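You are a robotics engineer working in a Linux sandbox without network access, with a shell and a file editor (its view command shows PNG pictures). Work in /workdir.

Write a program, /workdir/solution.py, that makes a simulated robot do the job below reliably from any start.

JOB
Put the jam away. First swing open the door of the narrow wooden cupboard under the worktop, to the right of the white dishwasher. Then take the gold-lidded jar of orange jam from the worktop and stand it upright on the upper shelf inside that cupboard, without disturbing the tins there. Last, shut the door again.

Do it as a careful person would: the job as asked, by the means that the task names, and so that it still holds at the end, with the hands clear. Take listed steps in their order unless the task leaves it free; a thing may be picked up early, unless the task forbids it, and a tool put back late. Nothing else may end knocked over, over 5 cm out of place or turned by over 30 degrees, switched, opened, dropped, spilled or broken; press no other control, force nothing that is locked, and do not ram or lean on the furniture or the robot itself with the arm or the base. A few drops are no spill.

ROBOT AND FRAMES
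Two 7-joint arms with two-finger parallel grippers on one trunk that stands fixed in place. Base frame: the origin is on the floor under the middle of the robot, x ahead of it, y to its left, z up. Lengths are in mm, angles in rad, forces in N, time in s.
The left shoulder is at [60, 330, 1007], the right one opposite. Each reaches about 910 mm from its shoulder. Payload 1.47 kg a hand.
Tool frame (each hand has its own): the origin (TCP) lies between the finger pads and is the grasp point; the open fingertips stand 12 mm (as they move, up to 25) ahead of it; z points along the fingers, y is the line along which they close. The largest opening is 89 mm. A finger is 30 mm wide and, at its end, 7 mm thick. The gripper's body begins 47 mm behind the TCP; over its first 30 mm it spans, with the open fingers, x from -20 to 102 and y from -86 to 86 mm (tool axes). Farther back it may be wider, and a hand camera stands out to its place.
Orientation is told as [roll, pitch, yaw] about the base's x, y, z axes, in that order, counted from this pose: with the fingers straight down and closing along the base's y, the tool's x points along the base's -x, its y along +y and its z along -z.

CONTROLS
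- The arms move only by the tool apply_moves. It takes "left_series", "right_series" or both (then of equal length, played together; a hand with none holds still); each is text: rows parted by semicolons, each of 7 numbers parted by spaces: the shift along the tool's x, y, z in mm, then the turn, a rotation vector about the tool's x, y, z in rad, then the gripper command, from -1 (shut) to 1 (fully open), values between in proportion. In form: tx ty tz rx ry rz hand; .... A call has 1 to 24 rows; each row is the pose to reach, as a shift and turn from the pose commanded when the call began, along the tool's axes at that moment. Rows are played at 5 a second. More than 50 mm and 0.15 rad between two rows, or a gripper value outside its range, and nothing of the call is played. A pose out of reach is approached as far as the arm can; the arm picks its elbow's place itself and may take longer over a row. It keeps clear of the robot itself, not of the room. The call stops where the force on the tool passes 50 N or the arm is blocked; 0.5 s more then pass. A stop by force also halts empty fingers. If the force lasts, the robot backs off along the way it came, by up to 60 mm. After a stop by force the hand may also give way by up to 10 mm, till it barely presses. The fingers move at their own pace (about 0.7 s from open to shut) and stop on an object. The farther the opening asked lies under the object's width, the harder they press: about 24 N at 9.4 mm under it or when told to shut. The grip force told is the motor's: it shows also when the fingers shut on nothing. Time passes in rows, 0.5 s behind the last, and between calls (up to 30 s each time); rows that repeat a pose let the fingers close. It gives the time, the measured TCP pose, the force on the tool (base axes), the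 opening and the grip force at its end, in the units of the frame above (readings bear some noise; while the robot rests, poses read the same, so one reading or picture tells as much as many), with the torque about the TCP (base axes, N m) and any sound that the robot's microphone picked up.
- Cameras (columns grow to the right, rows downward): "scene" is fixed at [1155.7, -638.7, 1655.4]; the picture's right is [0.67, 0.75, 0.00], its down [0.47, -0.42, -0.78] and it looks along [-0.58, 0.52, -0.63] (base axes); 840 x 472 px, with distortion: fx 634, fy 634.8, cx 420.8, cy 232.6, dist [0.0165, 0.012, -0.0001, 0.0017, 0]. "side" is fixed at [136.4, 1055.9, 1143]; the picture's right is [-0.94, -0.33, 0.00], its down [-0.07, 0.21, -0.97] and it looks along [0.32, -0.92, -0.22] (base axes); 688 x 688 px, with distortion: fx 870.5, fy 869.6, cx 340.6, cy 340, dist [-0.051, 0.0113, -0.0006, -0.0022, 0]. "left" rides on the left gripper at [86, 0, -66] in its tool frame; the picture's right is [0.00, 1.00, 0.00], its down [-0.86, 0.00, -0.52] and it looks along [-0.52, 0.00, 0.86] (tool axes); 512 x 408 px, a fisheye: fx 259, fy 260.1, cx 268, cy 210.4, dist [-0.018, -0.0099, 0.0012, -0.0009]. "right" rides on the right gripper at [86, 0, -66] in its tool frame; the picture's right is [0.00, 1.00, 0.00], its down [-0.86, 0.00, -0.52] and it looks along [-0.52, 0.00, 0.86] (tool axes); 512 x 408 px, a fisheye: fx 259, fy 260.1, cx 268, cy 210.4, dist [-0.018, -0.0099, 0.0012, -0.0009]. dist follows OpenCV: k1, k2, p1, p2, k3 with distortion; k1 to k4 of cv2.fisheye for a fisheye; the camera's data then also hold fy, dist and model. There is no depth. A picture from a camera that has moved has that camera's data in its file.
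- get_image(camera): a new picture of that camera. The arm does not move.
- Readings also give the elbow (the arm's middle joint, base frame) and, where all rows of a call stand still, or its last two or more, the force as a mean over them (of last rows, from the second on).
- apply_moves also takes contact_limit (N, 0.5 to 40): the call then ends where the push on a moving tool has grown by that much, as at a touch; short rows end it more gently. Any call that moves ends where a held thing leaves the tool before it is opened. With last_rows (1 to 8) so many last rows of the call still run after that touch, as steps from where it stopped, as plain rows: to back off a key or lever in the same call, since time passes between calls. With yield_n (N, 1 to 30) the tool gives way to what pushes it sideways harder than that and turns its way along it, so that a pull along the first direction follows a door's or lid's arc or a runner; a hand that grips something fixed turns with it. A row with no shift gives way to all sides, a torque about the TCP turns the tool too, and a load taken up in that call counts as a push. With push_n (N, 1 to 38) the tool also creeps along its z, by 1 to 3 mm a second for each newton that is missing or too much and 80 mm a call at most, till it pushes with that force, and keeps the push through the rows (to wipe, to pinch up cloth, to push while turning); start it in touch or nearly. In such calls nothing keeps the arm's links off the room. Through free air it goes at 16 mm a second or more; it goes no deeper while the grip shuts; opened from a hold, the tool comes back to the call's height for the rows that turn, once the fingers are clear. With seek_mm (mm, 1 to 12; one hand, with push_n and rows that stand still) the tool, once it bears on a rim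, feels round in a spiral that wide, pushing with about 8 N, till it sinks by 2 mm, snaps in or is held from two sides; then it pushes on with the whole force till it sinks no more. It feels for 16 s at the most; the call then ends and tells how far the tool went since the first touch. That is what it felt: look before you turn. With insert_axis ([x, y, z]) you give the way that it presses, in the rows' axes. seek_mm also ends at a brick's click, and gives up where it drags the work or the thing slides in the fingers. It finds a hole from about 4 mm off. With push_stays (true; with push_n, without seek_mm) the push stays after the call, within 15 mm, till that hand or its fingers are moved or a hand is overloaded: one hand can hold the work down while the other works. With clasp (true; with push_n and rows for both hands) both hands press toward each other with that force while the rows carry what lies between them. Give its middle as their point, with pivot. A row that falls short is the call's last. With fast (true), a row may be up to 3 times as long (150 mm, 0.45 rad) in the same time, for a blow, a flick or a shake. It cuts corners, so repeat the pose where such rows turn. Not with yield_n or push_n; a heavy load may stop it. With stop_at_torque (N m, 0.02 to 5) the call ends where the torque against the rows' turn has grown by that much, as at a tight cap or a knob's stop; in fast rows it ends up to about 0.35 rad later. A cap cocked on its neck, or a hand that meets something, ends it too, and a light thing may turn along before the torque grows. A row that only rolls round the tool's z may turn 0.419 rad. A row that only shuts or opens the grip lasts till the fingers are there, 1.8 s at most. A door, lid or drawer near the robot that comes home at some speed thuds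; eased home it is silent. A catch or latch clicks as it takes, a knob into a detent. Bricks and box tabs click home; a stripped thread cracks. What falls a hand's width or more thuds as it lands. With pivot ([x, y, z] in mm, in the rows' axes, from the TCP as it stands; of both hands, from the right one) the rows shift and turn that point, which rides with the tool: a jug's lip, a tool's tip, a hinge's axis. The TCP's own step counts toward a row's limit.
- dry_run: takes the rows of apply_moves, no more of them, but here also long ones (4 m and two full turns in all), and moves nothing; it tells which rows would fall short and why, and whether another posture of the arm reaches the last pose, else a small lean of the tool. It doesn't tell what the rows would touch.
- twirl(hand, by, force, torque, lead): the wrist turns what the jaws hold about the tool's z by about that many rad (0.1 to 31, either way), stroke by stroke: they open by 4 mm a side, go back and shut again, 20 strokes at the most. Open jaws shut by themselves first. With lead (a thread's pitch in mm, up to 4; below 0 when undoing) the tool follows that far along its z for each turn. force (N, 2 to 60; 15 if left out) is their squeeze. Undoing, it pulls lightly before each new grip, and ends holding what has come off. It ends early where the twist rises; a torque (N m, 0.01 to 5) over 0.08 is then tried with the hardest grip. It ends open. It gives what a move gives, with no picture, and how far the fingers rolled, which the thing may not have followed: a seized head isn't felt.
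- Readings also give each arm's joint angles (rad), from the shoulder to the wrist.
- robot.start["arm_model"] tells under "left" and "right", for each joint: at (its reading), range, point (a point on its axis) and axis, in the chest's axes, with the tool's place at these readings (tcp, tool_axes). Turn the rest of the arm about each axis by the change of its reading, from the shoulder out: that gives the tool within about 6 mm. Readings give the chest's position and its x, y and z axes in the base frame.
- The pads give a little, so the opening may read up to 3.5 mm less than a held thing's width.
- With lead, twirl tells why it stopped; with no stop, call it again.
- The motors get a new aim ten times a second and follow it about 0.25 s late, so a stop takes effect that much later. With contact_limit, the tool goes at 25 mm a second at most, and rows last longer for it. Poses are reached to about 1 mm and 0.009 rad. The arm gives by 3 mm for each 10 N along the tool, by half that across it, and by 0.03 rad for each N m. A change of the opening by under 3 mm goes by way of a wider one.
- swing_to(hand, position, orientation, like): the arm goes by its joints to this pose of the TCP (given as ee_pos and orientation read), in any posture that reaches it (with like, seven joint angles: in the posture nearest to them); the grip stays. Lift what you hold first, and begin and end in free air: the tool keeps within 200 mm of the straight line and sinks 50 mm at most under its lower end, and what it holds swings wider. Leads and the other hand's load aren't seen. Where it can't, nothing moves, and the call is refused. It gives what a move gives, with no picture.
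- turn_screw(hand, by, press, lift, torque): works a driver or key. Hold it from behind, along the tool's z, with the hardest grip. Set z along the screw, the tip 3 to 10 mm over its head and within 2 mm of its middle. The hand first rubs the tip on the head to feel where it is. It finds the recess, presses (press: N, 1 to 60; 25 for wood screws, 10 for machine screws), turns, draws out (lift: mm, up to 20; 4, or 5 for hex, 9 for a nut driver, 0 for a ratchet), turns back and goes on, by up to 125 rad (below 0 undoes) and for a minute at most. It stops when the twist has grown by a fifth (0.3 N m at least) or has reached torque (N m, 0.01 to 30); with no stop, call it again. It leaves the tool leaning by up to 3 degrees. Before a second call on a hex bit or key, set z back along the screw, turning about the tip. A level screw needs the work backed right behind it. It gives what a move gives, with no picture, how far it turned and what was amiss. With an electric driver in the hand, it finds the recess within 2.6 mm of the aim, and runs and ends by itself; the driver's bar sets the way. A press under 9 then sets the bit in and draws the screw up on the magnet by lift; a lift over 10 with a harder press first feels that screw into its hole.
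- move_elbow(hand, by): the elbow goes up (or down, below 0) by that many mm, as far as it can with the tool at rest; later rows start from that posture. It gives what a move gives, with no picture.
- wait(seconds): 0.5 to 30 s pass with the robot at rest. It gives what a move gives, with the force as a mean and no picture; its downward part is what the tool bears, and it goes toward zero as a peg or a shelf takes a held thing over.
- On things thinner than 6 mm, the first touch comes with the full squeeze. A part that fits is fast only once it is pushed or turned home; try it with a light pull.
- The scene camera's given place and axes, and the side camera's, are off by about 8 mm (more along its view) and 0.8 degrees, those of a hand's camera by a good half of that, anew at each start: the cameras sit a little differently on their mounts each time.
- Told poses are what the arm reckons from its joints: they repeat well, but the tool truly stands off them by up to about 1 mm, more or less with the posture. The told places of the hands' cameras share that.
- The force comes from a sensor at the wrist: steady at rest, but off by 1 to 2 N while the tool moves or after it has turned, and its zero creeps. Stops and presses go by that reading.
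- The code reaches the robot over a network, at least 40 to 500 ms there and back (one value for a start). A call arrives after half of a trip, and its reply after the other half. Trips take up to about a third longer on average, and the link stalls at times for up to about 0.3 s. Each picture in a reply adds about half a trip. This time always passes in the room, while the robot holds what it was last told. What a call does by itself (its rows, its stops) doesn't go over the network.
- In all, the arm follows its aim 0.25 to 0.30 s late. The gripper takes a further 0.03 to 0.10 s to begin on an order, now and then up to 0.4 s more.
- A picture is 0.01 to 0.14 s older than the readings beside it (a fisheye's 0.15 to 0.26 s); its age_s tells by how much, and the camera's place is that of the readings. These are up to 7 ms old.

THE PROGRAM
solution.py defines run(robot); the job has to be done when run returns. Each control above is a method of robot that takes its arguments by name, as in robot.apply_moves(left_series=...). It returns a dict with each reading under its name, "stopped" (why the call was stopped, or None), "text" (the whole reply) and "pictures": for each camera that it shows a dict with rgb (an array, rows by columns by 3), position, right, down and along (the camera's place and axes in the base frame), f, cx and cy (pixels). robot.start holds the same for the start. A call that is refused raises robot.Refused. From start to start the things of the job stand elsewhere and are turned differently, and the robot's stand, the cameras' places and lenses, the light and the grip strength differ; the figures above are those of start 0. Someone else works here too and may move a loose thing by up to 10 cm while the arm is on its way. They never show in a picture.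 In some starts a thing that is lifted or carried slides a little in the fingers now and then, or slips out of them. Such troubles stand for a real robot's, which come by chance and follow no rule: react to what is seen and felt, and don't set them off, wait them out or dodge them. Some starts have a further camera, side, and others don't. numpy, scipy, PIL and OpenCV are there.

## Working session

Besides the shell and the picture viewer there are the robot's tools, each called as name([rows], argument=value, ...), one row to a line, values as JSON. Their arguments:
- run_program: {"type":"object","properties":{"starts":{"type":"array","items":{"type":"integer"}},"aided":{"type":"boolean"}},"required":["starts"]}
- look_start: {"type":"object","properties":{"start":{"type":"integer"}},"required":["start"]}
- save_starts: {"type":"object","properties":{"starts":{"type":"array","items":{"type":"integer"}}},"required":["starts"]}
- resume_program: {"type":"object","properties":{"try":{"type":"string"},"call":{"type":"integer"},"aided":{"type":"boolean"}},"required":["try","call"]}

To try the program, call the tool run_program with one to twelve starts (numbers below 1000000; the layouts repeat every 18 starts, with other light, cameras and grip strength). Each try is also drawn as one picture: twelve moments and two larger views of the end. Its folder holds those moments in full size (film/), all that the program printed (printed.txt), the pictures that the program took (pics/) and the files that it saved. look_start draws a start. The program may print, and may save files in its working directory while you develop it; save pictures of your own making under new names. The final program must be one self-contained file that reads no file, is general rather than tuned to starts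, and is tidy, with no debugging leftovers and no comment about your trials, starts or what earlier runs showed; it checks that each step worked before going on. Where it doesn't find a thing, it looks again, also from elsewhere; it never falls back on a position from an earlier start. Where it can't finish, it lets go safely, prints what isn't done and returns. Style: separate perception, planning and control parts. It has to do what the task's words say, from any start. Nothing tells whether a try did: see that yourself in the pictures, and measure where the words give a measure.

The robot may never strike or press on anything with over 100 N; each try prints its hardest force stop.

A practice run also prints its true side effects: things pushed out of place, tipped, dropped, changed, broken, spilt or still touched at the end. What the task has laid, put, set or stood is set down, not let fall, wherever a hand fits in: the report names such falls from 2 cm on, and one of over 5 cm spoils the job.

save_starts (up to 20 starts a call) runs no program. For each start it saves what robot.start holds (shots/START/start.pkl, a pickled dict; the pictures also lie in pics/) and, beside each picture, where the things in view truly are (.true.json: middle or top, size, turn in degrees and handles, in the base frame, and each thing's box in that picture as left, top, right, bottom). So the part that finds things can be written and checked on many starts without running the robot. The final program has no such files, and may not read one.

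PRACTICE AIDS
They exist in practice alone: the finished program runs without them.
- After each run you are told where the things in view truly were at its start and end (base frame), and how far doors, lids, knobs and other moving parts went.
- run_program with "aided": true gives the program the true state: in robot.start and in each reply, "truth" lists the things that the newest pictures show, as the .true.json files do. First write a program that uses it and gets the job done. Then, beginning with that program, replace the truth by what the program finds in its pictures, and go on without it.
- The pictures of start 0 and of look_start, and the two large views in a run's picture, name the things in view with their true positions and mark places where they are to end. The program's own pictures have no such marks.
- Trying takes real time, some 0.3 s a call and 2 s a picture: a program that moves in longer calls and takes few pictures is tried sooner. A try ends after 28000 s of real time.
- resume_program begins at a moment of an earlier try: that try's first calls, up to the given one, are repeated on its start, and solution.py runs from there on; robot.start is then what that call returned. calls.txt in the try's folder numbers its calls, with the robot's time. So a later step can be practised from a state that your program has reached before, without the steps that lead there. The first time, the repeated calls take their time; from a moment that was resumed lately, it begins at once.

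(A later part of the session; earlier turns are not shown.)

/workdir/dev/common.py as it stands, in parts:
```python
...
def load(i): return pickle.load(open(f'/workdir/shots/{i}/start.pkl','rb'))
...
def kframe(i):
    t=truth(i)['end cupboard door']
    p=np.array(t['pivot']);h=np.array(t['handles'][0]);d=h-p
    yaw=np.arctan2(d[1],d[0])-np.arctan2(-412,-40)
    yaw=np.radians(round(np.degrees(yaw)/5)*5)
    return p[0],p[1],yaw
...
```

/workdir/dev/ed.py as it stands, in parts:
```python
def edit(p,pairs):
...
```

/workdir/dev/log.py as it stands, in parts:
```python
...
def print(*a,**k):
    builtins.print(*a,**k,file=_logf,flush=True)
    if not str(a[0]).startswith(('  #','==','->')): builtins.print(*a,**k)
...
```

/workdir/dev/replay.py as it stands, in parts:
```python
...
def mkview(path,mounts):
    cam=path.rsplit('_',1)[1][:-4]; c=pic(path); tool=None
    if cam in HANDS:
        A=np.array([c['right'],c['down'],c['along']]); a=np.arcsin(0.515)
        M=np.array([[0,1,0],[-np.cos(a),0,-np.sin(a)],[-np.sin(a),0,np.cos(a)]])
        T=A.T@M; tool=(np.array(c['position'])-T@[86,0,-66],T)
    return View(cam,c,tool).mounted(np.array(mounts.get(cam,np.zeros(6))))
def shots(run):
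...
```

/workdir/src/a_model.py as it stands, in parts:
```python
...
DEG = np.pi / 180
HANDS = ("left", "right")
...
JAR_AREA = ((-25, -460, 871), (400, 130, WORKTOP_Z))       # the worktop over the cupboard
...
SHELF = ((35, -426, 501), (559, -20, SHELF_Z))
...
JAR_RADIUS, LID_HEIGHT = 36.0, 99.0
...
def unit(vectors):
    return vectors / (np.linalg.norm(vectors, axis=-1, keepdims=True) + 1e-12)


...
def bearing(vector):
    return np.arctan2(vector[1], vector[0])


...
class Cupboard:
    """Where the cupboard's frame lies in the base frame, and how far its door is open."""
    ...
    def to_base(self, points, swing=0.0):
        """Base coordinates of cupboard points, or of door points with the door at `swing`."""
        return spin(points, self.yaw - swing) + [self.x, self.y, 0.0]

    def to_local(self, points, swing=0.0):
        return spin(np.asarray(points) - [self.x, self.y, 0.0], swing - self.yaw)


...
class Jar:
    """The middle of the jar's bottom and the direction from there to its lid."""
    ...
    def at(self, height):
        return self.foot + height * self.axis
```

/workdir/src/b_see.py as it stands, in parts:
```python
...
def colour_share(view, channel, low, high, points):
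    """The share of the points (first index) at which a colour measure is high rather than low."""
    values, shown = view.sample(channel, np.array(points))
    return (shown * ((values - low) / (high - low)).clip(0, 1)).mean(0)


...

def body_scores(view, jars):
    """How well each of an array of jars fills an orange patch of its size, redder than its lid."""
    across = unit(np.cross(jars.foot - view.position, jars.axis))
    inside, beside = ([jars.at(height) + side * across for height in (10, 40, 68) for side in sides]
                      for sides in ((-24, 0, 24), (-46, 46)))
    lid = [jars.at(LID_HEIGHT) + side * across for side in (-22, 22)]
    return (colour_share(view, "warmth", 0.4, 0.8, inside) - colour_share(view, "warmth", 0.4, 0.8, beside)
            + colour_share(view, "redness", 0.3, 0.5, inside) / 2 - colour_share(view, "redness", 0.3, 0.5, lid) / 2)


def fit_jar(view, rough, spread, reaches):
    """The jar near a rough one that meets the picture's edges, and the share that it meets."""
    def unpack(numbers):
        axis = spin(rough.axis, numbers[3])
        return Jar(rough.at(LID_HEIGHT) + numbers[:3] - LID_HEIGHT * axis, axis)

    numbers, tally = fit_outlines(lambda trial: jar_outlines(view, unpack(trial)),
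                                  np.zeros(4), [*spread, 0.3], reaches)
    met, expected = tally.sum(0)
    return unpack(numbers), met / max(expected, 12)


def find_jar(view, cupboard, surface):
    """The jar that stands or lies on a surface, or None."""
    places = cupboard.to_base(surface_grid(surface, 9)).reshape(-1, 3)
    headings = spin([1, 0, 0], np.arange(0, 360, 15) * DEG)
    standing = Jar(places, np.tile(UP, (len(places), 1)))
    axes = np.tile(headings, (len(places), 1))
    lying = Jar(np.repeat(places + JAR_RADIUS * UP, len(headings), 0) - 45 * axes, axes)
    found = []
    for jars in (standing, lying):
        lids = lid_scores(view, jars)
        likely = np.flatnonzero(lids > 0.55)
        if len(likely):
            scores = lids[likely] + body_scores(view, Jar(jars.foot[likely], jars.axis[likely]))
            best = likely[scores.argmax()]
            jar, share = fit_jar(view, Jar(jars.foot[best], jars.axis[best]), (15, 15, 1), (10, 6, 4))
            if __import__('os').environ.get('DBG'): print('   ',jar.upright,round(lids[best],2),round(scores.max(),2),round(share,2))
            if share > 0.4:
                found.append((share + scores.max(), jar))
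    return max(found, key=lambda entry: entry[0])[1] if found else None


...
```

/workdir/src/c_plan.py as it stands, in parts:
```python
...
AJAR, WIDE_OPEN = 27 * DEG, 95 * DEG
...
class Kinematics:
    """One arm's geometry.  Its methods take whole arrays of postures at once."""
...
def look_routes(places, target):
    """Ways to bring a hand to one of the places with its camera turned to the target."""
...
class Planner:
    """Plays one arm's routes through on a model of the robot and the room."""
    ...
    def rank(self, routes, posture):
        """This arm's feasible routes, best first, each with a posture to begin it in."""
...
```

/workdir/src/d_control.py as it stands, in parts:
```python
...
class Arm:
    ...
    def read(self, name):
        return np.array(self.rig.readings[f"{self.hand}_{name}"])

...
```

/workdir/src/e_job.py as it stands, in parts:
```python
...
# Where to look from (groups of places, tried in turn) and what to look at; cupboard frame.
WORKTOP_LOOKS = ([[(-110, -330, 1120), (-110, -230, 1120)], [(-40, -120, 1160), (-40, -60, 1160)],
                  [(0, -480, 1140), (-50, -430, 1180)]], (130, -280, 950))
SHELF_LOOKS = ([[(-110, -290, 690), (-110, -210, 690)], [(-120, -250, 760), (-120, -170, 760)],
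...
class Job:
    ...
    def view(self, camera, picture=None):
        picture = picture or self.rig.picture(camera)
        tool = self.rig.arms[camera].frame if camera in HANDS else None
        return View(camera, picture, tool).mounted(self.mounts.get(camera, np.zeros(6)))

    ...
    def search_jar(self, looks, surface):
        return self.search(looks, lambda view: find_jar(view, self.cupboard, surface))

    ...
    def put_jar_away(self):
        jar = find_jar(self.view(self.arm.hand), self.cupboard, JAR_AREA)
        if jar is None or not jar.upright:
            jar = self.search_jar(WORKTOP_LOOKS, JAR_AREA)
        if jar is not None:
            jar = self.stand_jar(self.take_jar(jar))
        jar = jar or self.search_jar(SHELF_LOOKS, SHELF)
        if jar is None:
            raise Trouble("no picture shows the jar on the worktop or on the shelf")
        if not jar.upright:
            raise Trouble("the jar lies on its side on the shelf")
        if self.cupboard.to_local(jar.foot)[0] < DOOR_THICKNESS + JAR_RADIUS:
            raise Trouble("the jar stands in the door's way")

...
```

```bash
cd /workdir && ls dev runs | head -120; cat dev/build.sh dev/log.py dev/x3.py dev/tjar.py dev/replay.py dev/summ.py
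```

```text
dev:
a.txt
aided1.py
b.txt
build.sh
carve.py
common.py
data.py
doors.py
ed.py
ik0.py
lib0.py
log.py
m_right.png
m_scene.png
m_side.png
montage.py
mounts.pkl
o.png
overlay.py
r2.py
rect.py
replay.py
smounts.pkl
summ.py
t1.py
t10.py
t11.py
t12.py
t13.py
t14.py
t1b.py
t2.py
t3.py
t4.py
t5.py
t6.py
t7.py
t8.py
t9.py
tjar.py
tly.py
tmoved.py
tplan.py
tsee.py
x1.py
x2.py
x3.py

runs:
002_start0
003_start0
004_start1
005_start10
005_start13
005_start14
005_start15
005_start4
005_start7
005_start8
005_start9
007_start0
007_start11
007_start12
007_start16
007_start17
007_start2
007_start3
007_start5
007_start6
007_start7
008_start0
008_start11
008_start12
008_start16
008_start2
008_start7
009_start18
009_start20
009_start25
009_start29
009_start30
009_start34
010_start19
010_start21
010_start22
010_start23
010_start24
010_start26
010_start27
010_start28
010_start31
010_start32
010_start33
010_start35
011_start32
012_start32
013_start1001
013_start123456
013_start20
013_start20002
013_start30
013_start300003
013_start32
013_start4567
013_start77777
013_start987654
014_start12
014_start15
014_start3
014_start8
cd /workdir; cat src/a_model.py src/b_see.py src/c_plan.py src/d_control.py src/e_job.py "$@" > solution.py; python3 -m py_compile solution.py && wc -l solution.py; rm -rf __pycache__


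np.set_printoptions(precision=2,suppress=True,linewidth=200)
import builtins
_logf=open('log.txt','w')
def print(*a,**k):
    builtins.print(*a,**k,file=_logf,flush=True)
    if not str(a[0]).startswith(('  #','==','->')): builtins.print(*a,**k)
_call=Rig.call
def _logged(self,control,**a):
    try: r=_call(self,control,**a)
    except Trouble as e:
        print('  #REFUSED',e);raise
    Rig.n=getattr(Rig,'n',0)+1
    h=a.get('hand') or a.get('camera') or ('left' if 'left_series' in a else 'right')
    tr=' '.join(f"door={t['now']}" if 'door' in t['name'] and 'cupboard' in t['name'] else f"jar={t['centre']},{t['tilt']}" if 'jam' in t['name'] else '' for t in r.get('truth',[])).strip()
    if control in('get_image','dry_run'): print(f'  #{Rig.n}',control,h,r['text'][:260] if control=='dry_run' else '',tr)
    else:
        extra={k:v for k,v in r.items() if not k.startswith(('left_','right_','chest','left joints','right joints','head pan','stopped in')) and k not in('text','pictures','truth','time','stopped')}
        print(f'  #{Rig.n}',control[:5],h[0],'t',r['time'],r[h+'_ee_pos'],'F',r[h+'_wrist_force'],'T',r[h+'_torque'],'op',r[h+'_opening'],r[h+'_gripper_force'],'q',np.array(r[h+'_joint angles']),('dq %.2f'%np.abs(np.array(a['like'])-r[h+'_joint angles']).max()) if 'like' in a else '',r['stopped'] or '',extra or '',tr)
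    return r
Rig.call=_logged
def _spy(owner,name,show,before=False):
    f=owner[name] if isinstance(owner,dict) else getattr(owner,name)
    def g(*a,**k):
        if before: print('==',name)
        r=f(*a,**k)
        if show: print('->',name,None if r is None else show(r))
        return r
    owner.__setitem__(name,g) if isinstance(owner,dict) else setattr(owner,name,g)
for _n in 'survey inspect_shelf swing_by_handle swing_by_edge take_jar stand_jar back_off search_jar'.split(): _spy(Job,_n,None,True)
_spy(Job,'jar_offset',str);_spy(Job,'bring_arm',lambda r:f'{r.hand} {r.cost:.1f} {r.posture}');_spy(Planner,'allows',str)
_spy(globals(),'fit_cupboard',lambda r:repr(([round(float(v),4) for v in r[0].__dict__.values()],{k:v.round(4).tolist() for k,v in r[1].items()})))
_spy(globals(),'measure_door',lambda r:round(r/DEG,1));_spy(globals(),'find_jar',str);_spy(globals(),'shelf_spots',lambda r:np.round(r,1).tolist())

_stand=Job.stand_jar
def _lay(self,route):
    """Dev only: lay the jar on its side on the worktop, to exercise the recovery."""
    if getattr(self,'laid',False): return _stand(self,route)
    self.laid=True; arm=self.arm; p=arm.pose; dip=np.pi/2-p[4]; P=self.planner(arm.hand)
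    rng=np.random.default_rng(int(abs(p[0])*10))
    for _ in range(200):
        mid=self.cupboard.to_base([rng.uniform(60,150),rng.uniform(-370,-260),1010]); yaw=p[3]+rng.uniform(-2.6,2.6)
        poses=[holding_jar(mid,p[3],p[4]),holding_jar(mid,p[3],0),holding_jar(mid,yaw,-dip),holding_jar(mid-55*UP,yaw,-dip)]
        if P.allows(Route(arm.hand,{'come':Leg([p,*poses,holding_jar(mid-74*UP,yaw,-dip)],'jar')}),arm.posture): break
    else:
        print('cannot lay'); return _stand(self,route)
    arm.move(poses,LADEN); arm.lower_to_touch(925); arm.set_opening(89); self.grasp=None
    raise Trouble('laid down')
Job.stand_jar=_lay
Job.shut_door=lambda self:None
exec(open('dev/replay.py').read())
import os,time,collections
st=collections.defaultdict(list);bad=[];seen=set();t0=time.time();n=0
for run in sys.argv[1:]:
    for s in shots(run):
        if s['use']!='find_jar' or s['jar'] is None: continue
        v=mkview(s['path'],s['mounts']); key=(run,*(v.position/5).round())
        if key in seen: continue
        seen.add(key);n+=1
        j=find_jar(v,s['cup'],JAR_AREA if s['jar'][2]>800 else SHELF)
        up=s['tilt']<45; d=np.linalg.norm(v.position-s['jar'])
        kind='lying' if not up else 'shelf' if s['jar'][2]<800 else 'close' if d<185 else 'near' if d<300 else 'far'
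        e=999 if j is None else 500 if j.upright!=up else np.linalg.norm((j.at(51)-s['jar'])[:2])
        st[kind].append(e)
        if e>{'far':20,'near':8,'lying':0}.get(kind,5):
            print(s['path'][5:],kind,round(d),round(e,1),j and round(bearing(j.axis)/DEG))
            if e>8: bad.append(show(s['path'],jar_outlines(v,j) if j else [],1))
for k,e in st.items(): print(k,len(e),np.quantile(e,[.5,.9,1]))
print('s/pic',(time.time()-t0)/n)
if bad:
    bad=(bad+[bad[0]*0]*2)[:min(6,(len(bad)+2)//3*3)]
    cv2.imwrite(os.environ.get('O','/tmp/m.png'),np.vstack([np.hstack(bad[i:i+3]) for i in range(0,len(bad),3)]))
"""Pictures of a logged run with tool frames, mounts, cupboard and truth."""
import sys,re,glob; sys.path.insert(0,'/workdir/dev')
from common import pic
exec(''.join(open(f'/workdir/src/{n}.py').read() for n in ('a_model','b_see','c_plan')))
np.set_printoptions(precision=1,suppress=True,linewidth=200)
def mkview(path,mounts):
    cam=path.rsplit('_',1)[1][:-4]; c=pic(path); tool=None
    if cam in HANDS:
        A=np.array([c['right'],c['down'],c['along']]); a=np.arcsin(0.515)
        M=np.array([[0,1,0],[-np.cos(a),0,-np.sin(a)],[-np.sin(a),0,np.cos(a)]])
        T=A.T@M; tool=(np.array(c['position'])-T@[86,0,-66],T)
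    return View(cam,c,tool).mounted(np.array(mounts.get(cam,np.zeros(6))))
def shots(run):
    fs=[f for f in sorted(glob.glob(run+'/pics/*.png')) if '/000_' not in f]; out=[];phase=None;cup=None;mounts={}
    for l in open(run+'/log.txt'):
        if l.startswith('=='): phase=l.split()[1]
        if l.startswith('-> fit_cupboard ('):
            c,mounts=eval(l[16:]);cup=Cupboard(*c)
        if 'get_image' in l and 'REFUSED' not in l:
            d=re.search(r'door=([-\d.]+)',l);j=re.search(r'jar=(\[.*?\]),(\d+)',l)
            out.append(dict(path=fs[len(out)],phase=phase,cup=cup,mounts=mounts,door=d and float(d[1]),jar=j and np.array(eval(j[1])),tilt=j and int(j[2]),use=None))
        elif l.startswith('->') and out and out[-1]['use'] is None: out[-1]['use']=l.split()[1]; out[-1]['said']=l[3:].strip()
    return out
def show(path,outs,scale=2,reach=4):
    im=cv2.resize(cv2.imread(path),None,fx=scale,fy=scale,interpolation=cv2.INTER_CUBIC)
    for o in outs:
        t=Trace(o,reach); px,_=o.view.project(t.points(o))
        for p,e,f in zip(px,t.expected,t.found):
            if e: cv2.circle(im,tuple(((p+.5)*scale).astype(int)),2,(0,255,0) if f else (0,0,255),-1)
    return im
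import re,sys,numpy as np
for f in sys.argv[1:]:
    L=open(f).read().splitlines()
    mx=0;rel=[];dq=0;w=''
    for l in L:
        m=re.search(r'#(\d+) (\w+) (\w) t [\d.]+ (\[.*?\]) F (\[.*?\]) T (\[.*?\]) op ([\d.-]+) ([\d.-]+)',l)
        if not m: continue
        F=np.linalg.norm(eval(m[5]))
        if F>mx: mx=F;w=m[1]
        d=re.search(r'dq ([\d.]+)',l)
        if d: dq=max(dq,float(d[1]))
        j=re.search(r'jar=(\[.*?\]),(\d+)',l)
        if j and 60<float(m[7])<75: 
            d=np.array(eval(j[1]))-eval(m[4]);rel.append(f'({np.hypot(*d[:2]):.0f},{d[2]:.0f},t{j[2]},{m[7]},{m[8]})')
    print(f.split('/')[1],f'maxF {mx:.0f} at #{w} dq {dq}',''.join(l.split()[1][0] for l in L if l.startswith('route')),*rel)
```

```bash
cd /workdir && cat > dev/tjar2.py <<'E'
exec(open('dev/replay.py').read())
import os
seen=set()
for run in sys.argv[1:]:
    for s in shots(run):
        if s['use']!='find_jar' or s['jar'] is None: continue
        v=mkview(s['path'],s['mounts']); key=(run,*(v.position/5).round())
        if key in seen: continue
        seen.add(key)
        up=s['tilt']<45; d=np.linalg.norm(v.position-s['jar'])
        if up and d<300: continue
        j=find_jar(v,s['cup'],JAR_AREA if s['jar'][2]>800 else SHELF)
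        e=999 if j is None else 500 if j.upright!=up else np.linalg.norm((j.at(51)-s['jar'])[:2])
        print(s['path'][5:],'up' if up else 'lying',round(d),'dip',round(np.arcsin((v.position-s['jar'])[2]/d)/DEG),'cam',s['cup'].to_local(v.position),'err',round(e,1),j and round(bearing(j.axis)/DEG))
E
OMP_NUM_THREADS=1 DBG=1 python3 dev/tjar2.py runs/013* runs/014*
```

```text
    True 1.31 2.66 1.0
    False 1.33 2.64 0.4
013_start123456/pics/079_left.png up 318 dip 44 cam [-134.7 -209.5 1172.4] err 4.0 0
    True 1.33 1.76 0.52
    False 1.05 2.14 0.44
013_start20/pics/053_right.png up 402 dip 20 cam [-217.9 -201.6 1085.4] err 500 -19
    True 1.24 1.79 0.78
    False 1.08 2.24 0.56
013_start20002/pics/061_left.png up 418 dip 19 cam [-220.1 -196.5 1089.3] err 500 -34
    True 1.33 2.65 1.0
    False 1.33 2.54 0.42
013_start30/pics/079_left.png up 326 dip 44 cam [-139.6 -207.  1177.5] err 5.3 0
    True 0.58 0.95 0.33
    False 0.63 1.26 0.76
013_start300003/pics/057_left.png up 383 dip 21 cam [-217.4 -315.7 1087. ] err 500 -64
    True 0.79 1.59 0.88
    False 0.61 1.87 0.55
013_start300003/pics/063_left.png up 397 dip 28 cam [-218.8 -350.4 1135.8] err 2.6 0
    False 0.57 0.73 0.17
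013_start32/pics/067_left.png up 386 dip 21 cam [-217.9 -320.2 1087.3] err 999 None
    True 1.15 1.78 1.0
    False 1.02 2.27 0.59
013_start32/pics/076_left.png up 403 dip 27 cam [-219.8 -355.  1135.2] err 500 -44
    True 1.03 1.93 0.83
    False 1.17 1.99 0.6
013_start4567/pics/057_right.png up 346 dip 24 cam [-214.3 -196.3 1090.5] err 1.8 0
    True 1.23 2.49 1.0
    False 1.26 2.28 0.43
013_start4567/pics/063_right.png up 363 dip 31 cam [-212.3 -204.2 1137.6] err 4.1 0
    True 1.15 1.95 0.57
    False 0.56 1.63 0.49
013_start77777/pics/061_left.png up 433 dip 17 cam [-214.5 -317.5 1079.4] err 23.0 0
    True 1.33 2.61 1.0
    False 1.33 2.57 0.41
013_start987654/pics/078_left.png up 327 dip 44 cam [-144.5 -210.7 1178.1] err 4.4 0
    True 1.33 2.62 1.0
    False 1.33 2.53 0.32
014_start12/pics/074_left.png up 324 dip 44 cam [-143.1 -211.3 1176.6] err 3.9 0
    True 0.83 1.76 0.28
    False 1.27 2.29 0.57
014_start12/pics/106_right.png lying 209 dip 53 cam [  26.  -422.4 1102.4] err 0.6 -158
    True 0.61 1.1 0.86
    False 1.33 2.15 0.65
014_start12/pics/114_right.png lying 356 dip 53 cam [-141.6 -338.4 1219.5] err 4.7 -155
    True 0.8 1.7 0.19
    False 0.75 2.1 0.68
014_start12/pics/122_right.png lying 181 dip 67 cam [ 141.4 -307.8 1103. ] err 1.3 -159
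    True 0.58 1.63 0.0
    False 1.14 2.23 0.42
014_start12/pics/141_right.png lying 193 dip 60 cam [  39.5 -396.8 1102.6] err 1.8 -156
    True 0.58 1.7 0.0
    False 1.3 2.23 0.41
014_start12/pics/179_right.png lying 181 dip 55 cam [  37.9 -401.  1084.8] err 1.1 -159
    True 0.83 1.72 0.17
    False 0.76 2.12 0.65
014_start12/pics/198_right.png lying 182 dip 67 cam [ 140.9 -308.  1103.6] err 1.3 -159
    True 1.04 1.73 0.69
    False 0.83 1.8 0.62
014_start15/pics/057_left.png up 379 dip 20 cam [-214.3 -321.4 1083.2] err 42.9 0
    True 1.05 2.18 0.93
    False 0.7 1.97 0.33
014_start3/pics/057_right.png up 369 dip 22 cam [-226.1 -200.3 1086.5] err 4.3 0
    False 0.67 1.8 0.79
014_start8/pics/058_left.png up 408 dip 19 cam [-213.2 -317.3 1085. ] err 500 -56
    True 1.12 2.45 0.76
    False 0.98 2.19 0.4
014_start8/pics/064_left.png up 424 dip 25 cam [-215.4 -351.8 1133. ] err 3.7 0
    True 0.83 1.95 0.39
    False 1.31 2.58 0.71
014_start8/pics/125_left.png lying 207 dip 45 cam [ -42.8 -370.3 1083.5] err 1.3 142
    True 0.57 1.21 0.24
    False 0.96 1.76 0.82
014_start8/pics/141_right.png lying 168 dip 77 cam [ 108.9 -386.2 1099.8] err 2.7 141
    True 1.08 2.04 0.61
    False 1.29 2.57 0.77
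014_start8/pics/150_right.png lying 375 dip 50 cam [-138.4 -337.9 1224.4] err 1.9 142
    True 1.0 2.1 0.47
    False 1.33 2.45 0.74
014_start8/pics/156_right.png lying 275 dip 62 cam [ -29.  -364.3 1178.4] err 1.0 141
    True 1.05 2.18 0.47
    False 1.29 2.55 0.73
014_start8/pics/171_right.png lying 275 dip 62 cam [ -27.6 -363.8 1179. ] err 1.2 141
    True 0.83 1.48 0.22
    False 1.33 2.12 0.48
014_start8/pics/185_right.png lying 188 dip 61 cam [ 139.9 -266.5 1100.3] err 5.4 -37
    True 0.78 1.71 0.36
    False 1.33 2.53 0.72
014_start8/pics/193_right.png lying 372 dip 32 cam [-215.5 -349.  1131.6] err 2.6 143
    True 0.67 1.74 0.12
    False 0.97 1.65 0.26
014_start8/pics/199_right.png lying 166 dip 83 cam [ 112.7 -333.8 1100.5] err 999 None
```

```bash
cd /workdir && cat > /tmp/e.py <<'E'
exec(open('dev/ed.py').read())
edit('src/b_see.py',[
(('def body_scores(view, jars):','def fit_jar('),'''def body_scores(view, jars):
    """How well each of an array of jars fills an orange patch of its size, redder than its lid."""
    def points(heights, sides):
        return [jars.at(height) + side * across for height, side in product(heights, sides)]

    def contrast(channel, low, high, elsewhere):
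        return (colour_share(view, channel, low, high, points((10, 40, 68), (-24, 0, 24)))
                - colour_share(view, channel, low, high, elsewhere))

    across = unit(np.cross(jars.foot - view.position, jars.axis))
    return (contrast("warmth", 0.4, 0.8, points((10, 40, 68), (-46, 46)))
            + contrast("redness", 0.3, 0.5, points([LID_HEIGHT], (-22, 22))) / 2)


'''),
(('''            best = likely[scores.argmax()]''','''    return max(found, key'''),'''            best = likely[scores.argmax()]
            rough = Jar(jars.foot[best], jars.axis[best])
            jar, share = fit_jar(view, rough, (15, 15, 1), (10, 6, 4))
            if share > 0.4:
                found.append((share + scores.max() + 0.2 * jar.upright, jar))
'''),
])
edit('src/e_job.py',[
('''WORKTOP_LOOKS = ([[(-110, -330, 1120), (-110, -230, 1120)], [(-40, -120, 1160), (-40, -60, 1160)],
                  [(0, -480, 1140), (-50, -430, 1180)]], (130, -280, 950))''',
'''WORKTOP_LOOKS = ([[(-60, -330, 1180), (-60, -230, 1180)], [(-20, -120, 1200), (-20, -60, 1200)],
                  [(0, -480, 1170), (-110, -400, 1200)]], (130, -280, 950))'''),
('''        jar = find_jar(self.view(self.arm.hand), self.cupboard, JAR_AREA)
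        if jar is None or not jar.upright:
            jar = self.search_jar(WORKTOP_LOOKS, JAR_AREA)
''','''        jar = self.search_jar(WORKTOP_LOOKS, JAR_AREA)
'''),
])
E
python3 /tmp/e.py && cat dev/ed.py dev/tplan.py | head -80; grep -n DBG src/*.py; sed -n '/^def body_scores/,/^def measure_held/p' src/b_see.py
```

```text
def edit(p,pairs):
    s=open(p).read()
    for a,b in pairs:
        if isinstance(a,tuple):
            i=s.index(a[0]); a=s[i:s.index(a[1],i)]
        assert s.count(a)==1,a
        s=s.replace(a,b)
    open(p,'w').write(s)
import sys,time,types,collections,os
from common import load,truth,kframe
src=open('../src/a_model.py').read()+open('../src/c_plan.py').read()
WHY=collections.Counter()
src=src.replace("                    alive = alive[(miss < 2)","                    why(routes[0].hand,name,index,miss,slack[alive]<=0.08,np.minimum(moved - arm.low, arm.high - moved),gaps[alive]-4)\n                    alive = alive[(miss < 2)")
src=src.replace("        return costs\n","        k=(costs+[r.cost for r in routes]).argmin();TIGHT[routes[0].hand]=' '.join(f'{NAMES[j]}={gaps[k,j]:.0f}' for j in range(len(NAMES)) if gaps[k,j]<25)+f' sl={slack[k]:.2f} tr={travel[k]:.0f}'\n        return costs\n")
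TIGHT={}
NAMES='f f f link link body body neck box cam stalk j7 j7b w1 w2 strut fa1 fa2 fa3 kn1 kn2 el1 el2 el3 ua1 ua2 ua3'.split()
def why(h,name,index,miss,lim,sl,g):
    if not os.environ.get('V'): return
    for k in range(len(miss)):
        r='miss' if miss[k]>=2 else f'q{sl[k].argmin()+1}' if lim[k] else NAMES[g[k].argmin()] if g[k].min()<=0 else None
        if r: WHY[f'{h[0]}:{name}{index if name!="swing" else ""}:{r}']+=1
exec(src)
np.set_printoptions(precision=1,suppress=True,linewidth=200)
def job(s,cup,jar):
    arms={h:Kinematics(s['arm_model'][h],np.array(s['chest position'])) for h in HANDS};out=[]
    st={h:np.array(s[h+'_joint angles']) for h in HANDS}
    def do(name,routes,cup,jar,info=lambda r:''):
        if name not in os.environ.get('D','HELJeh'): return
        routes=list(routes)
        for h in HANDS:
            t=time.time();WHY.clear();pl=Planner(arms,h,cup);r=pl.rank([x for x in routes if x.hand==h],st[h])
            if name in os.environ.get('V',''): out.append('      '+' '.join(f'{k}={v}' for k,v in WHY.most_common(12)))
            if r: out.append(f'  {name} {h[0]} n={len(r)} c={r[0].cost:.1f} {info(r[0])} q={r[0].posture} {TIGHT[h]} path={pl.joint_path(st[h],r[0].posture) is not None} {time.time()-t:.1f}s')
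    do('H',handle_routes(cup,AJAR),cup,jar,lambda r:np.round([wrap(r['take'][0][3]-cup.yaw)/DEG,wrap(r['swing'][-1][3]-cup.yaw+AJAR)/DEG,r['take'][0][4]/DEG]));cup=replace(cup,door=AJAR)
    do('A',edge_routes(cup,61*DEG),cup,jar);c2=replace(cup,door=61*DEG);do('B',edge_routes(c2,WIDE_OPEN),c2,jar)
    do('E',edge_routes(cup,WIDE_OPEN),cup,jar);cup=replace(cup,door=WIDE_OPEN)
    do('L',look_routes(cup.to_base([[-110,-300,690],[-110,-200,690]]),cup.to_base([120,-230,SHELF_Z])),cup,jar)
    tin=np.array(list(product(range(-40,41,5),range(-40,41,5),[0])));spots=shelf_spots(spin(tin,13*DEG)+[*eval(os.environ.get('T','94,-202')),SHELF_Z])
    do('J',jar_routes(cup,jar,spots,{h:a.shoulder for h,a in arms.items()}),cup,jar,lambda r:np.round([wrap(r[k][0][3]-np.pi-cup.yaw)/DEG for k in('take','carry','stand')]+[90-r['stand'][0][4]/DEG,*cup.to_local(r['stand'][0][:3])[:2],len(spots)]))
    do('e',edge_routes(cup,AJAR),cup,None);cup=replace(cup,door=AJAR)
    do('h',handle_routes(cup,0),cup,None)
    return '\n'.join(out)
if __name__=='__main__':
  for i in map(int,sys.argv[1:]):
    s=load(i);j=truth(i)['apricot jam jar']['centre']
    print(i,job(s,Cupboard(*kframe(i)),Jar(np.array([j[0],j[1],900.]),UP)),flush=True)
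def body_scores(view, jars):
    """How well each of an array of jars fills an orange patch of its size, redder than its lid."""
    def points(heights, sides):
        return [jars.at(height) + side * across for height, side in product(heights, sides)]

    def contrast(channel, low, high, elsewhere):
        return (colour_share(view, channel, low, high, points((10, 40, 68), (-24, 0, 24)))
                - colour_share(view, channel, low, high, elsewhere))

    across = unit(np.cross(jars.foot - view.position, jars.axis))
    return (contrast("warmth", 0.4, 0.8, points((10, 40, 68), (-46, 46)))
            + contrast("redness", 0.3, 0.5, points([LID_HEIGHT], (-22, 22))) / 2)


def fit_jar(view, rough, spread, reaches):
    """The jar near a rough one that meets the picture's edges, and the share that it meets."""
    def unpack(numbers):
        axis = spin(rough.axis, numbers[3])
        return Jar(rough.at(LID_HEIGHT) + numbers[:3] - LID_HEIGHT * axis, axis)

    numbers, tally = fit_outlines(lambda trial: jar_outlines(view, unpack(trial)),
                                  np.zeros(4), [*spread, 0.3], reaches)
    met, expected = tally.sum(0)
    return unpack(numbers), met / max(expected, 12)


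def find_jar(view, cupboard, surface):
    """The jar that stands or lies on a surface, or None."""
    places = cupboard.to_base(surface_grid(surface, 9)).reshape(-1, 3)
    headings = spin([1, 0, 0], np.arange(0, 360, 15) * DEG)
    standing = Jar(places, np.tile(UP, (len(places), 1)))
    axes = np.tile(headings, (len(places), 1))
    lying = Jar(np.repeat(places + JAR_RADIUS * UP, len(headings), 0) - 45 * axes, axes)
    found = []
    for jars in (standing, lying):
        lids = lid_scores(view, jars)
        likely = np.flatnonzero(lids > 0.55)
        if len(likely):
            scores = lids[likely] + body_scores(view, Jar(jars.foot[likely], jars.axis[likely]))
            best = likely[scores.argmax()]
            rough = Jar(jars.foot[best], jars.axis[best])
            jar, share = fit_jar(view, rough, (15, 15, 1), (10, 6, 4))
            if share > 0.4:
                found.append((share + scores.max() + 0.2 * jar.upright, jar))
    return max(found, key=lambda entry: entry[0])[1] if found else None


def measure_held_jar(view):
```

```bash
cd /workdir/dev && cat > tlook.py <<'E'
import sys
from common import load,truth,kframe
exec(''.join(open(f'../src/{n}.py').read() for n in ('a_model','b_see','c_plan','d_control','e_job')))
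for i in range(18):
    s=load(i);cup=replace(Cupboard(*kframe(i)),door=WIDE_OPEN)
    arms={h:Kinematics(s['arm_model'][h],np.array(s['chest position'])) for h in HANDS}
    out=[]
    for g in WORKTOP_LOOKS[0]:
        R=list(look_routes(cup.to_base(g),cup.to_base(WORKTOP_LOOKS[1])))
        for h in HANDS:
            r=Planner(arms,h,cup).rank(R,np.array(s[h+'_joint angles']))
            out.append(f"{h[0]}:{r[0].cost:.1f}{'T' if r[0]['come'][0][4]>0 else 'u'}" if r else f'{h[0]}:--- ')
        out.append('|')
    print(i,*out,flush=True)
E
OMP_NUM_THREADS=1 python3 tlook.py; cd ..; sh dev/build.sh dev/log.py dev/x3.py
```

```text
0 l:0.7T r:0.9T | l:0.5T r:---  | l:1.1T r:0.7T |
1 l:0.6u r:0.5u | l:0.5T r:---  | l:1.2T r:0.5u |
2 l:0.5u r:0.4u | l:0.5T r:---  | l:1.2T r:0.5T |
3 l:0.4u r:0.6u | l:0.4T r:---  | l:1.2T r:0.3u |
4 l:0.3u r:0.2u | l:0.5T r:---  | l:0.3u r:0.2u |
5 l:0.3u r:0.2u | l:0.5T r:---  | l:0.3u r:0.2u |
6 l:0.6u r:0.4u | l:0.5T r:---  | l:1.2T r:0.5u |
7 l:0.5T r:0.6T | l:---  r:---  | l:1.0T r:0.2u |
8 l:0.5T r:0.3u | l:0.5T r:---  | l:0.2u r:0.3u |
9 l:0.4u r:0.6u | l:0.5T r:---  | l:1.2T r:0.5u |
10 l:0.8T r:0.9T | l:0.5T r:---  | l:1.1T r:0.6T |
11 l:0.7u r:0.4u | l:0.5T r:---  | l:1.2T r:0.5T |
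12 l:0.6T r:0.4u | l:---  r:---  | l:1.0T r:0.2u |
13 l:0.9T r:0.9T | l:0.6T r:---  | l:---  r:0.6T |
14 l:0.3u r:0.2u | l:0.4T r:---  | l:0.3u r:0.2u |
15 l:0.3u r:0.6T | l:0.4T r:---  | l:0.3u r:0.3u |
16 l:0.8T r:0.9T | l:0.5T r:---  | l:---  r:0.6T |
17 l:0.2u r:0.2u | l:0.4T r:---  | l:0.2u r:0.2u |
1400 solution.py
```

```bash
cd /workdir && sed -i 's/\[(-20, -120, 1200), (-20, -60, 1200)\]/[(-70, -130, 1190), (-40, -60, 1170)]/' src/e_job.py && cd dev && OMP_NUM_THREADS=1 python3 tlook.py | cut -d'|' -f2 | tr '\n' ';'; cd ..; sh dev/build.sh dev/log.py dev/x3.py
```

```text
 l:0.5T r:---  ; l:0.5T r:1.2T ; l:0.5T r:1.1T ; l:0.5T r:1.2T ; l:0.4T r:---  ; l:0.4T r:---  ; l:0.5T r:1.1T ; l:0.5T r:---  ; l:0.4T r:---  ; l:0.5T r:1.2T ; l:0.5T r:---  ; l:0.5T r:1.2T ; l:0.6T r:---  ; l:0.5T r:---  ; l:0.4T r:---  ; l:0.4T r:---  ; l:0.5T r:---  ; l:0.4T r:---  ;1400 solution.py
```

run_program(starts=[12,8], aided=true)

```text
start 12: the program ran to its end; ended at 186 s after 92 calls; force stops 0; side effects: jam jar tipped; picture: runs/015_start12/film.png
truly, at the start (base frame, mm): end cupboard door middle [654.0, -299.0, 509.0], turned to 0.0 degrees (shut 0.0, open 108.0); apricot jam jar middle [553.0, -416.0, 951.0], turned -13.0 degrees; lid middle [553.0, -416.0, 999.0], turned -13.0 degrees
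truly, at the end (base frame, mm): end cupboard door middle [656.0, 33.0, 509.0], turned to 95.2 degrees (shut 0.0, open 108.0); apricot jam jar middle [656.0, -395.0, 935.0], turned 28.0 degrees; lid middle [677.0, -438.0, 934.0], turned 28.0 degrees; kettle switch middle [846.0, -616.0, 938.0], turned to 0.0 degrees (shut 0.0, open 14.0); tea towel middle [963.0, -281.0, 903.0], its own corners [[912.0, -86.0, 901.0], [910.0, -91.0, 903.0], [916.0, -94.0, 904.0], [919.0, -97.0, 906.0]], 26% lying open; kettle middle [931.0, -667.0, 1014.0], turned -135.0 degrees; kettle lid middle [951.0, -648.0, 1115.0], turned to -0.0 degrees (shut 0.0, open 82.0); kettle base middle [953.0, -645.0, 911.0], turned -135.0 degrees
truly, parts that move: end cupboard door turns from 0 (shut) to 108 (open) degrees: 0 at the start, 0 to 95.6 on the way, 95.2 at the end; dishwasher start button slides from 0 (shut) to 2 (open) mm: -0 at the start, -0 to -0 on the way, -0 at the end; kettle switch turns from 0 (shut) to 14 (open) degrees: 0 at the start, 0 to 0 on the way, 0 at the end; kettle lid turns from 0 (shut) to 82 (open) degrees: -0 at the start, -0 to -0 on the way, -0 at the end
Backing off: laid down.
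Stopped: the right hand can't get clear.  Not done: standing the jar there, shutting the door.

start 8: the program ran to its end; ended at 241 s after 119 calls; force stops 0; side effects: none; picture: runs/015_start8/film.png
truly, at the start (base frame, mm): end cupboard door middle [513.0, -16.0, 509.0], turned to 0.0 degrees (shut 0.0, open 108.0); apricot jam jar middle [511.0, -239.0, 951.0], turned 2.0 degrees; lid middle [511.0, -239.0, 999.0], turned 2.0 degrees; kettle switch middle [704.0, -333.0, 938.0], turned to 0.0 degrees (shut 0.0, open 14.0)
truly, at the end (base frame, mm): end cupboard door middle [515.0, 316.0, 509.0], turned to 95.2 degrees (shut 0.0, open 108.0); apricot jam jar middle [551.0, -104.0, 570.0], turned 44.0 degrees; top end cupboard shelf top [717.0, -219.0, 519.0], turned -135.0 degrees; tea towel middle [821.0, 1.0, 903.0], its own corners [[770.0, 197.0, 901.0], [768.0, 192.0, 903.0], [774.0, 189.0, 904.0], [778.0, 186.0, 906.0]], 26% lying open; dishwasher start button middle [705.0, 200.0, 771.0], slid to -0.0 (shut 0.0, open 2.0)
truly, parts that move: end cupboard door turns from 0 (shut) to 108 (open) degrees: 0 at the start, 0 to 95.2 on the way, 95.2 at the end; kettle switch turns from 0 (shut) to 14 (open) degrees: 0 at the start, 0 to 0 on the way, 0 at the end; kettle lid turns from 0 (shut) to 82 (open) degrees: -0 at the start, -0 to -0 on the way, -0 at the end; dishwasher start button slides from 0 (shut) to 2 (open) mm: -0 at the start, -0 to -0 on the way, -0 at the end
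Backing off: laid down.
Done: the jar stands on the upper shelf and the door is shut.
```

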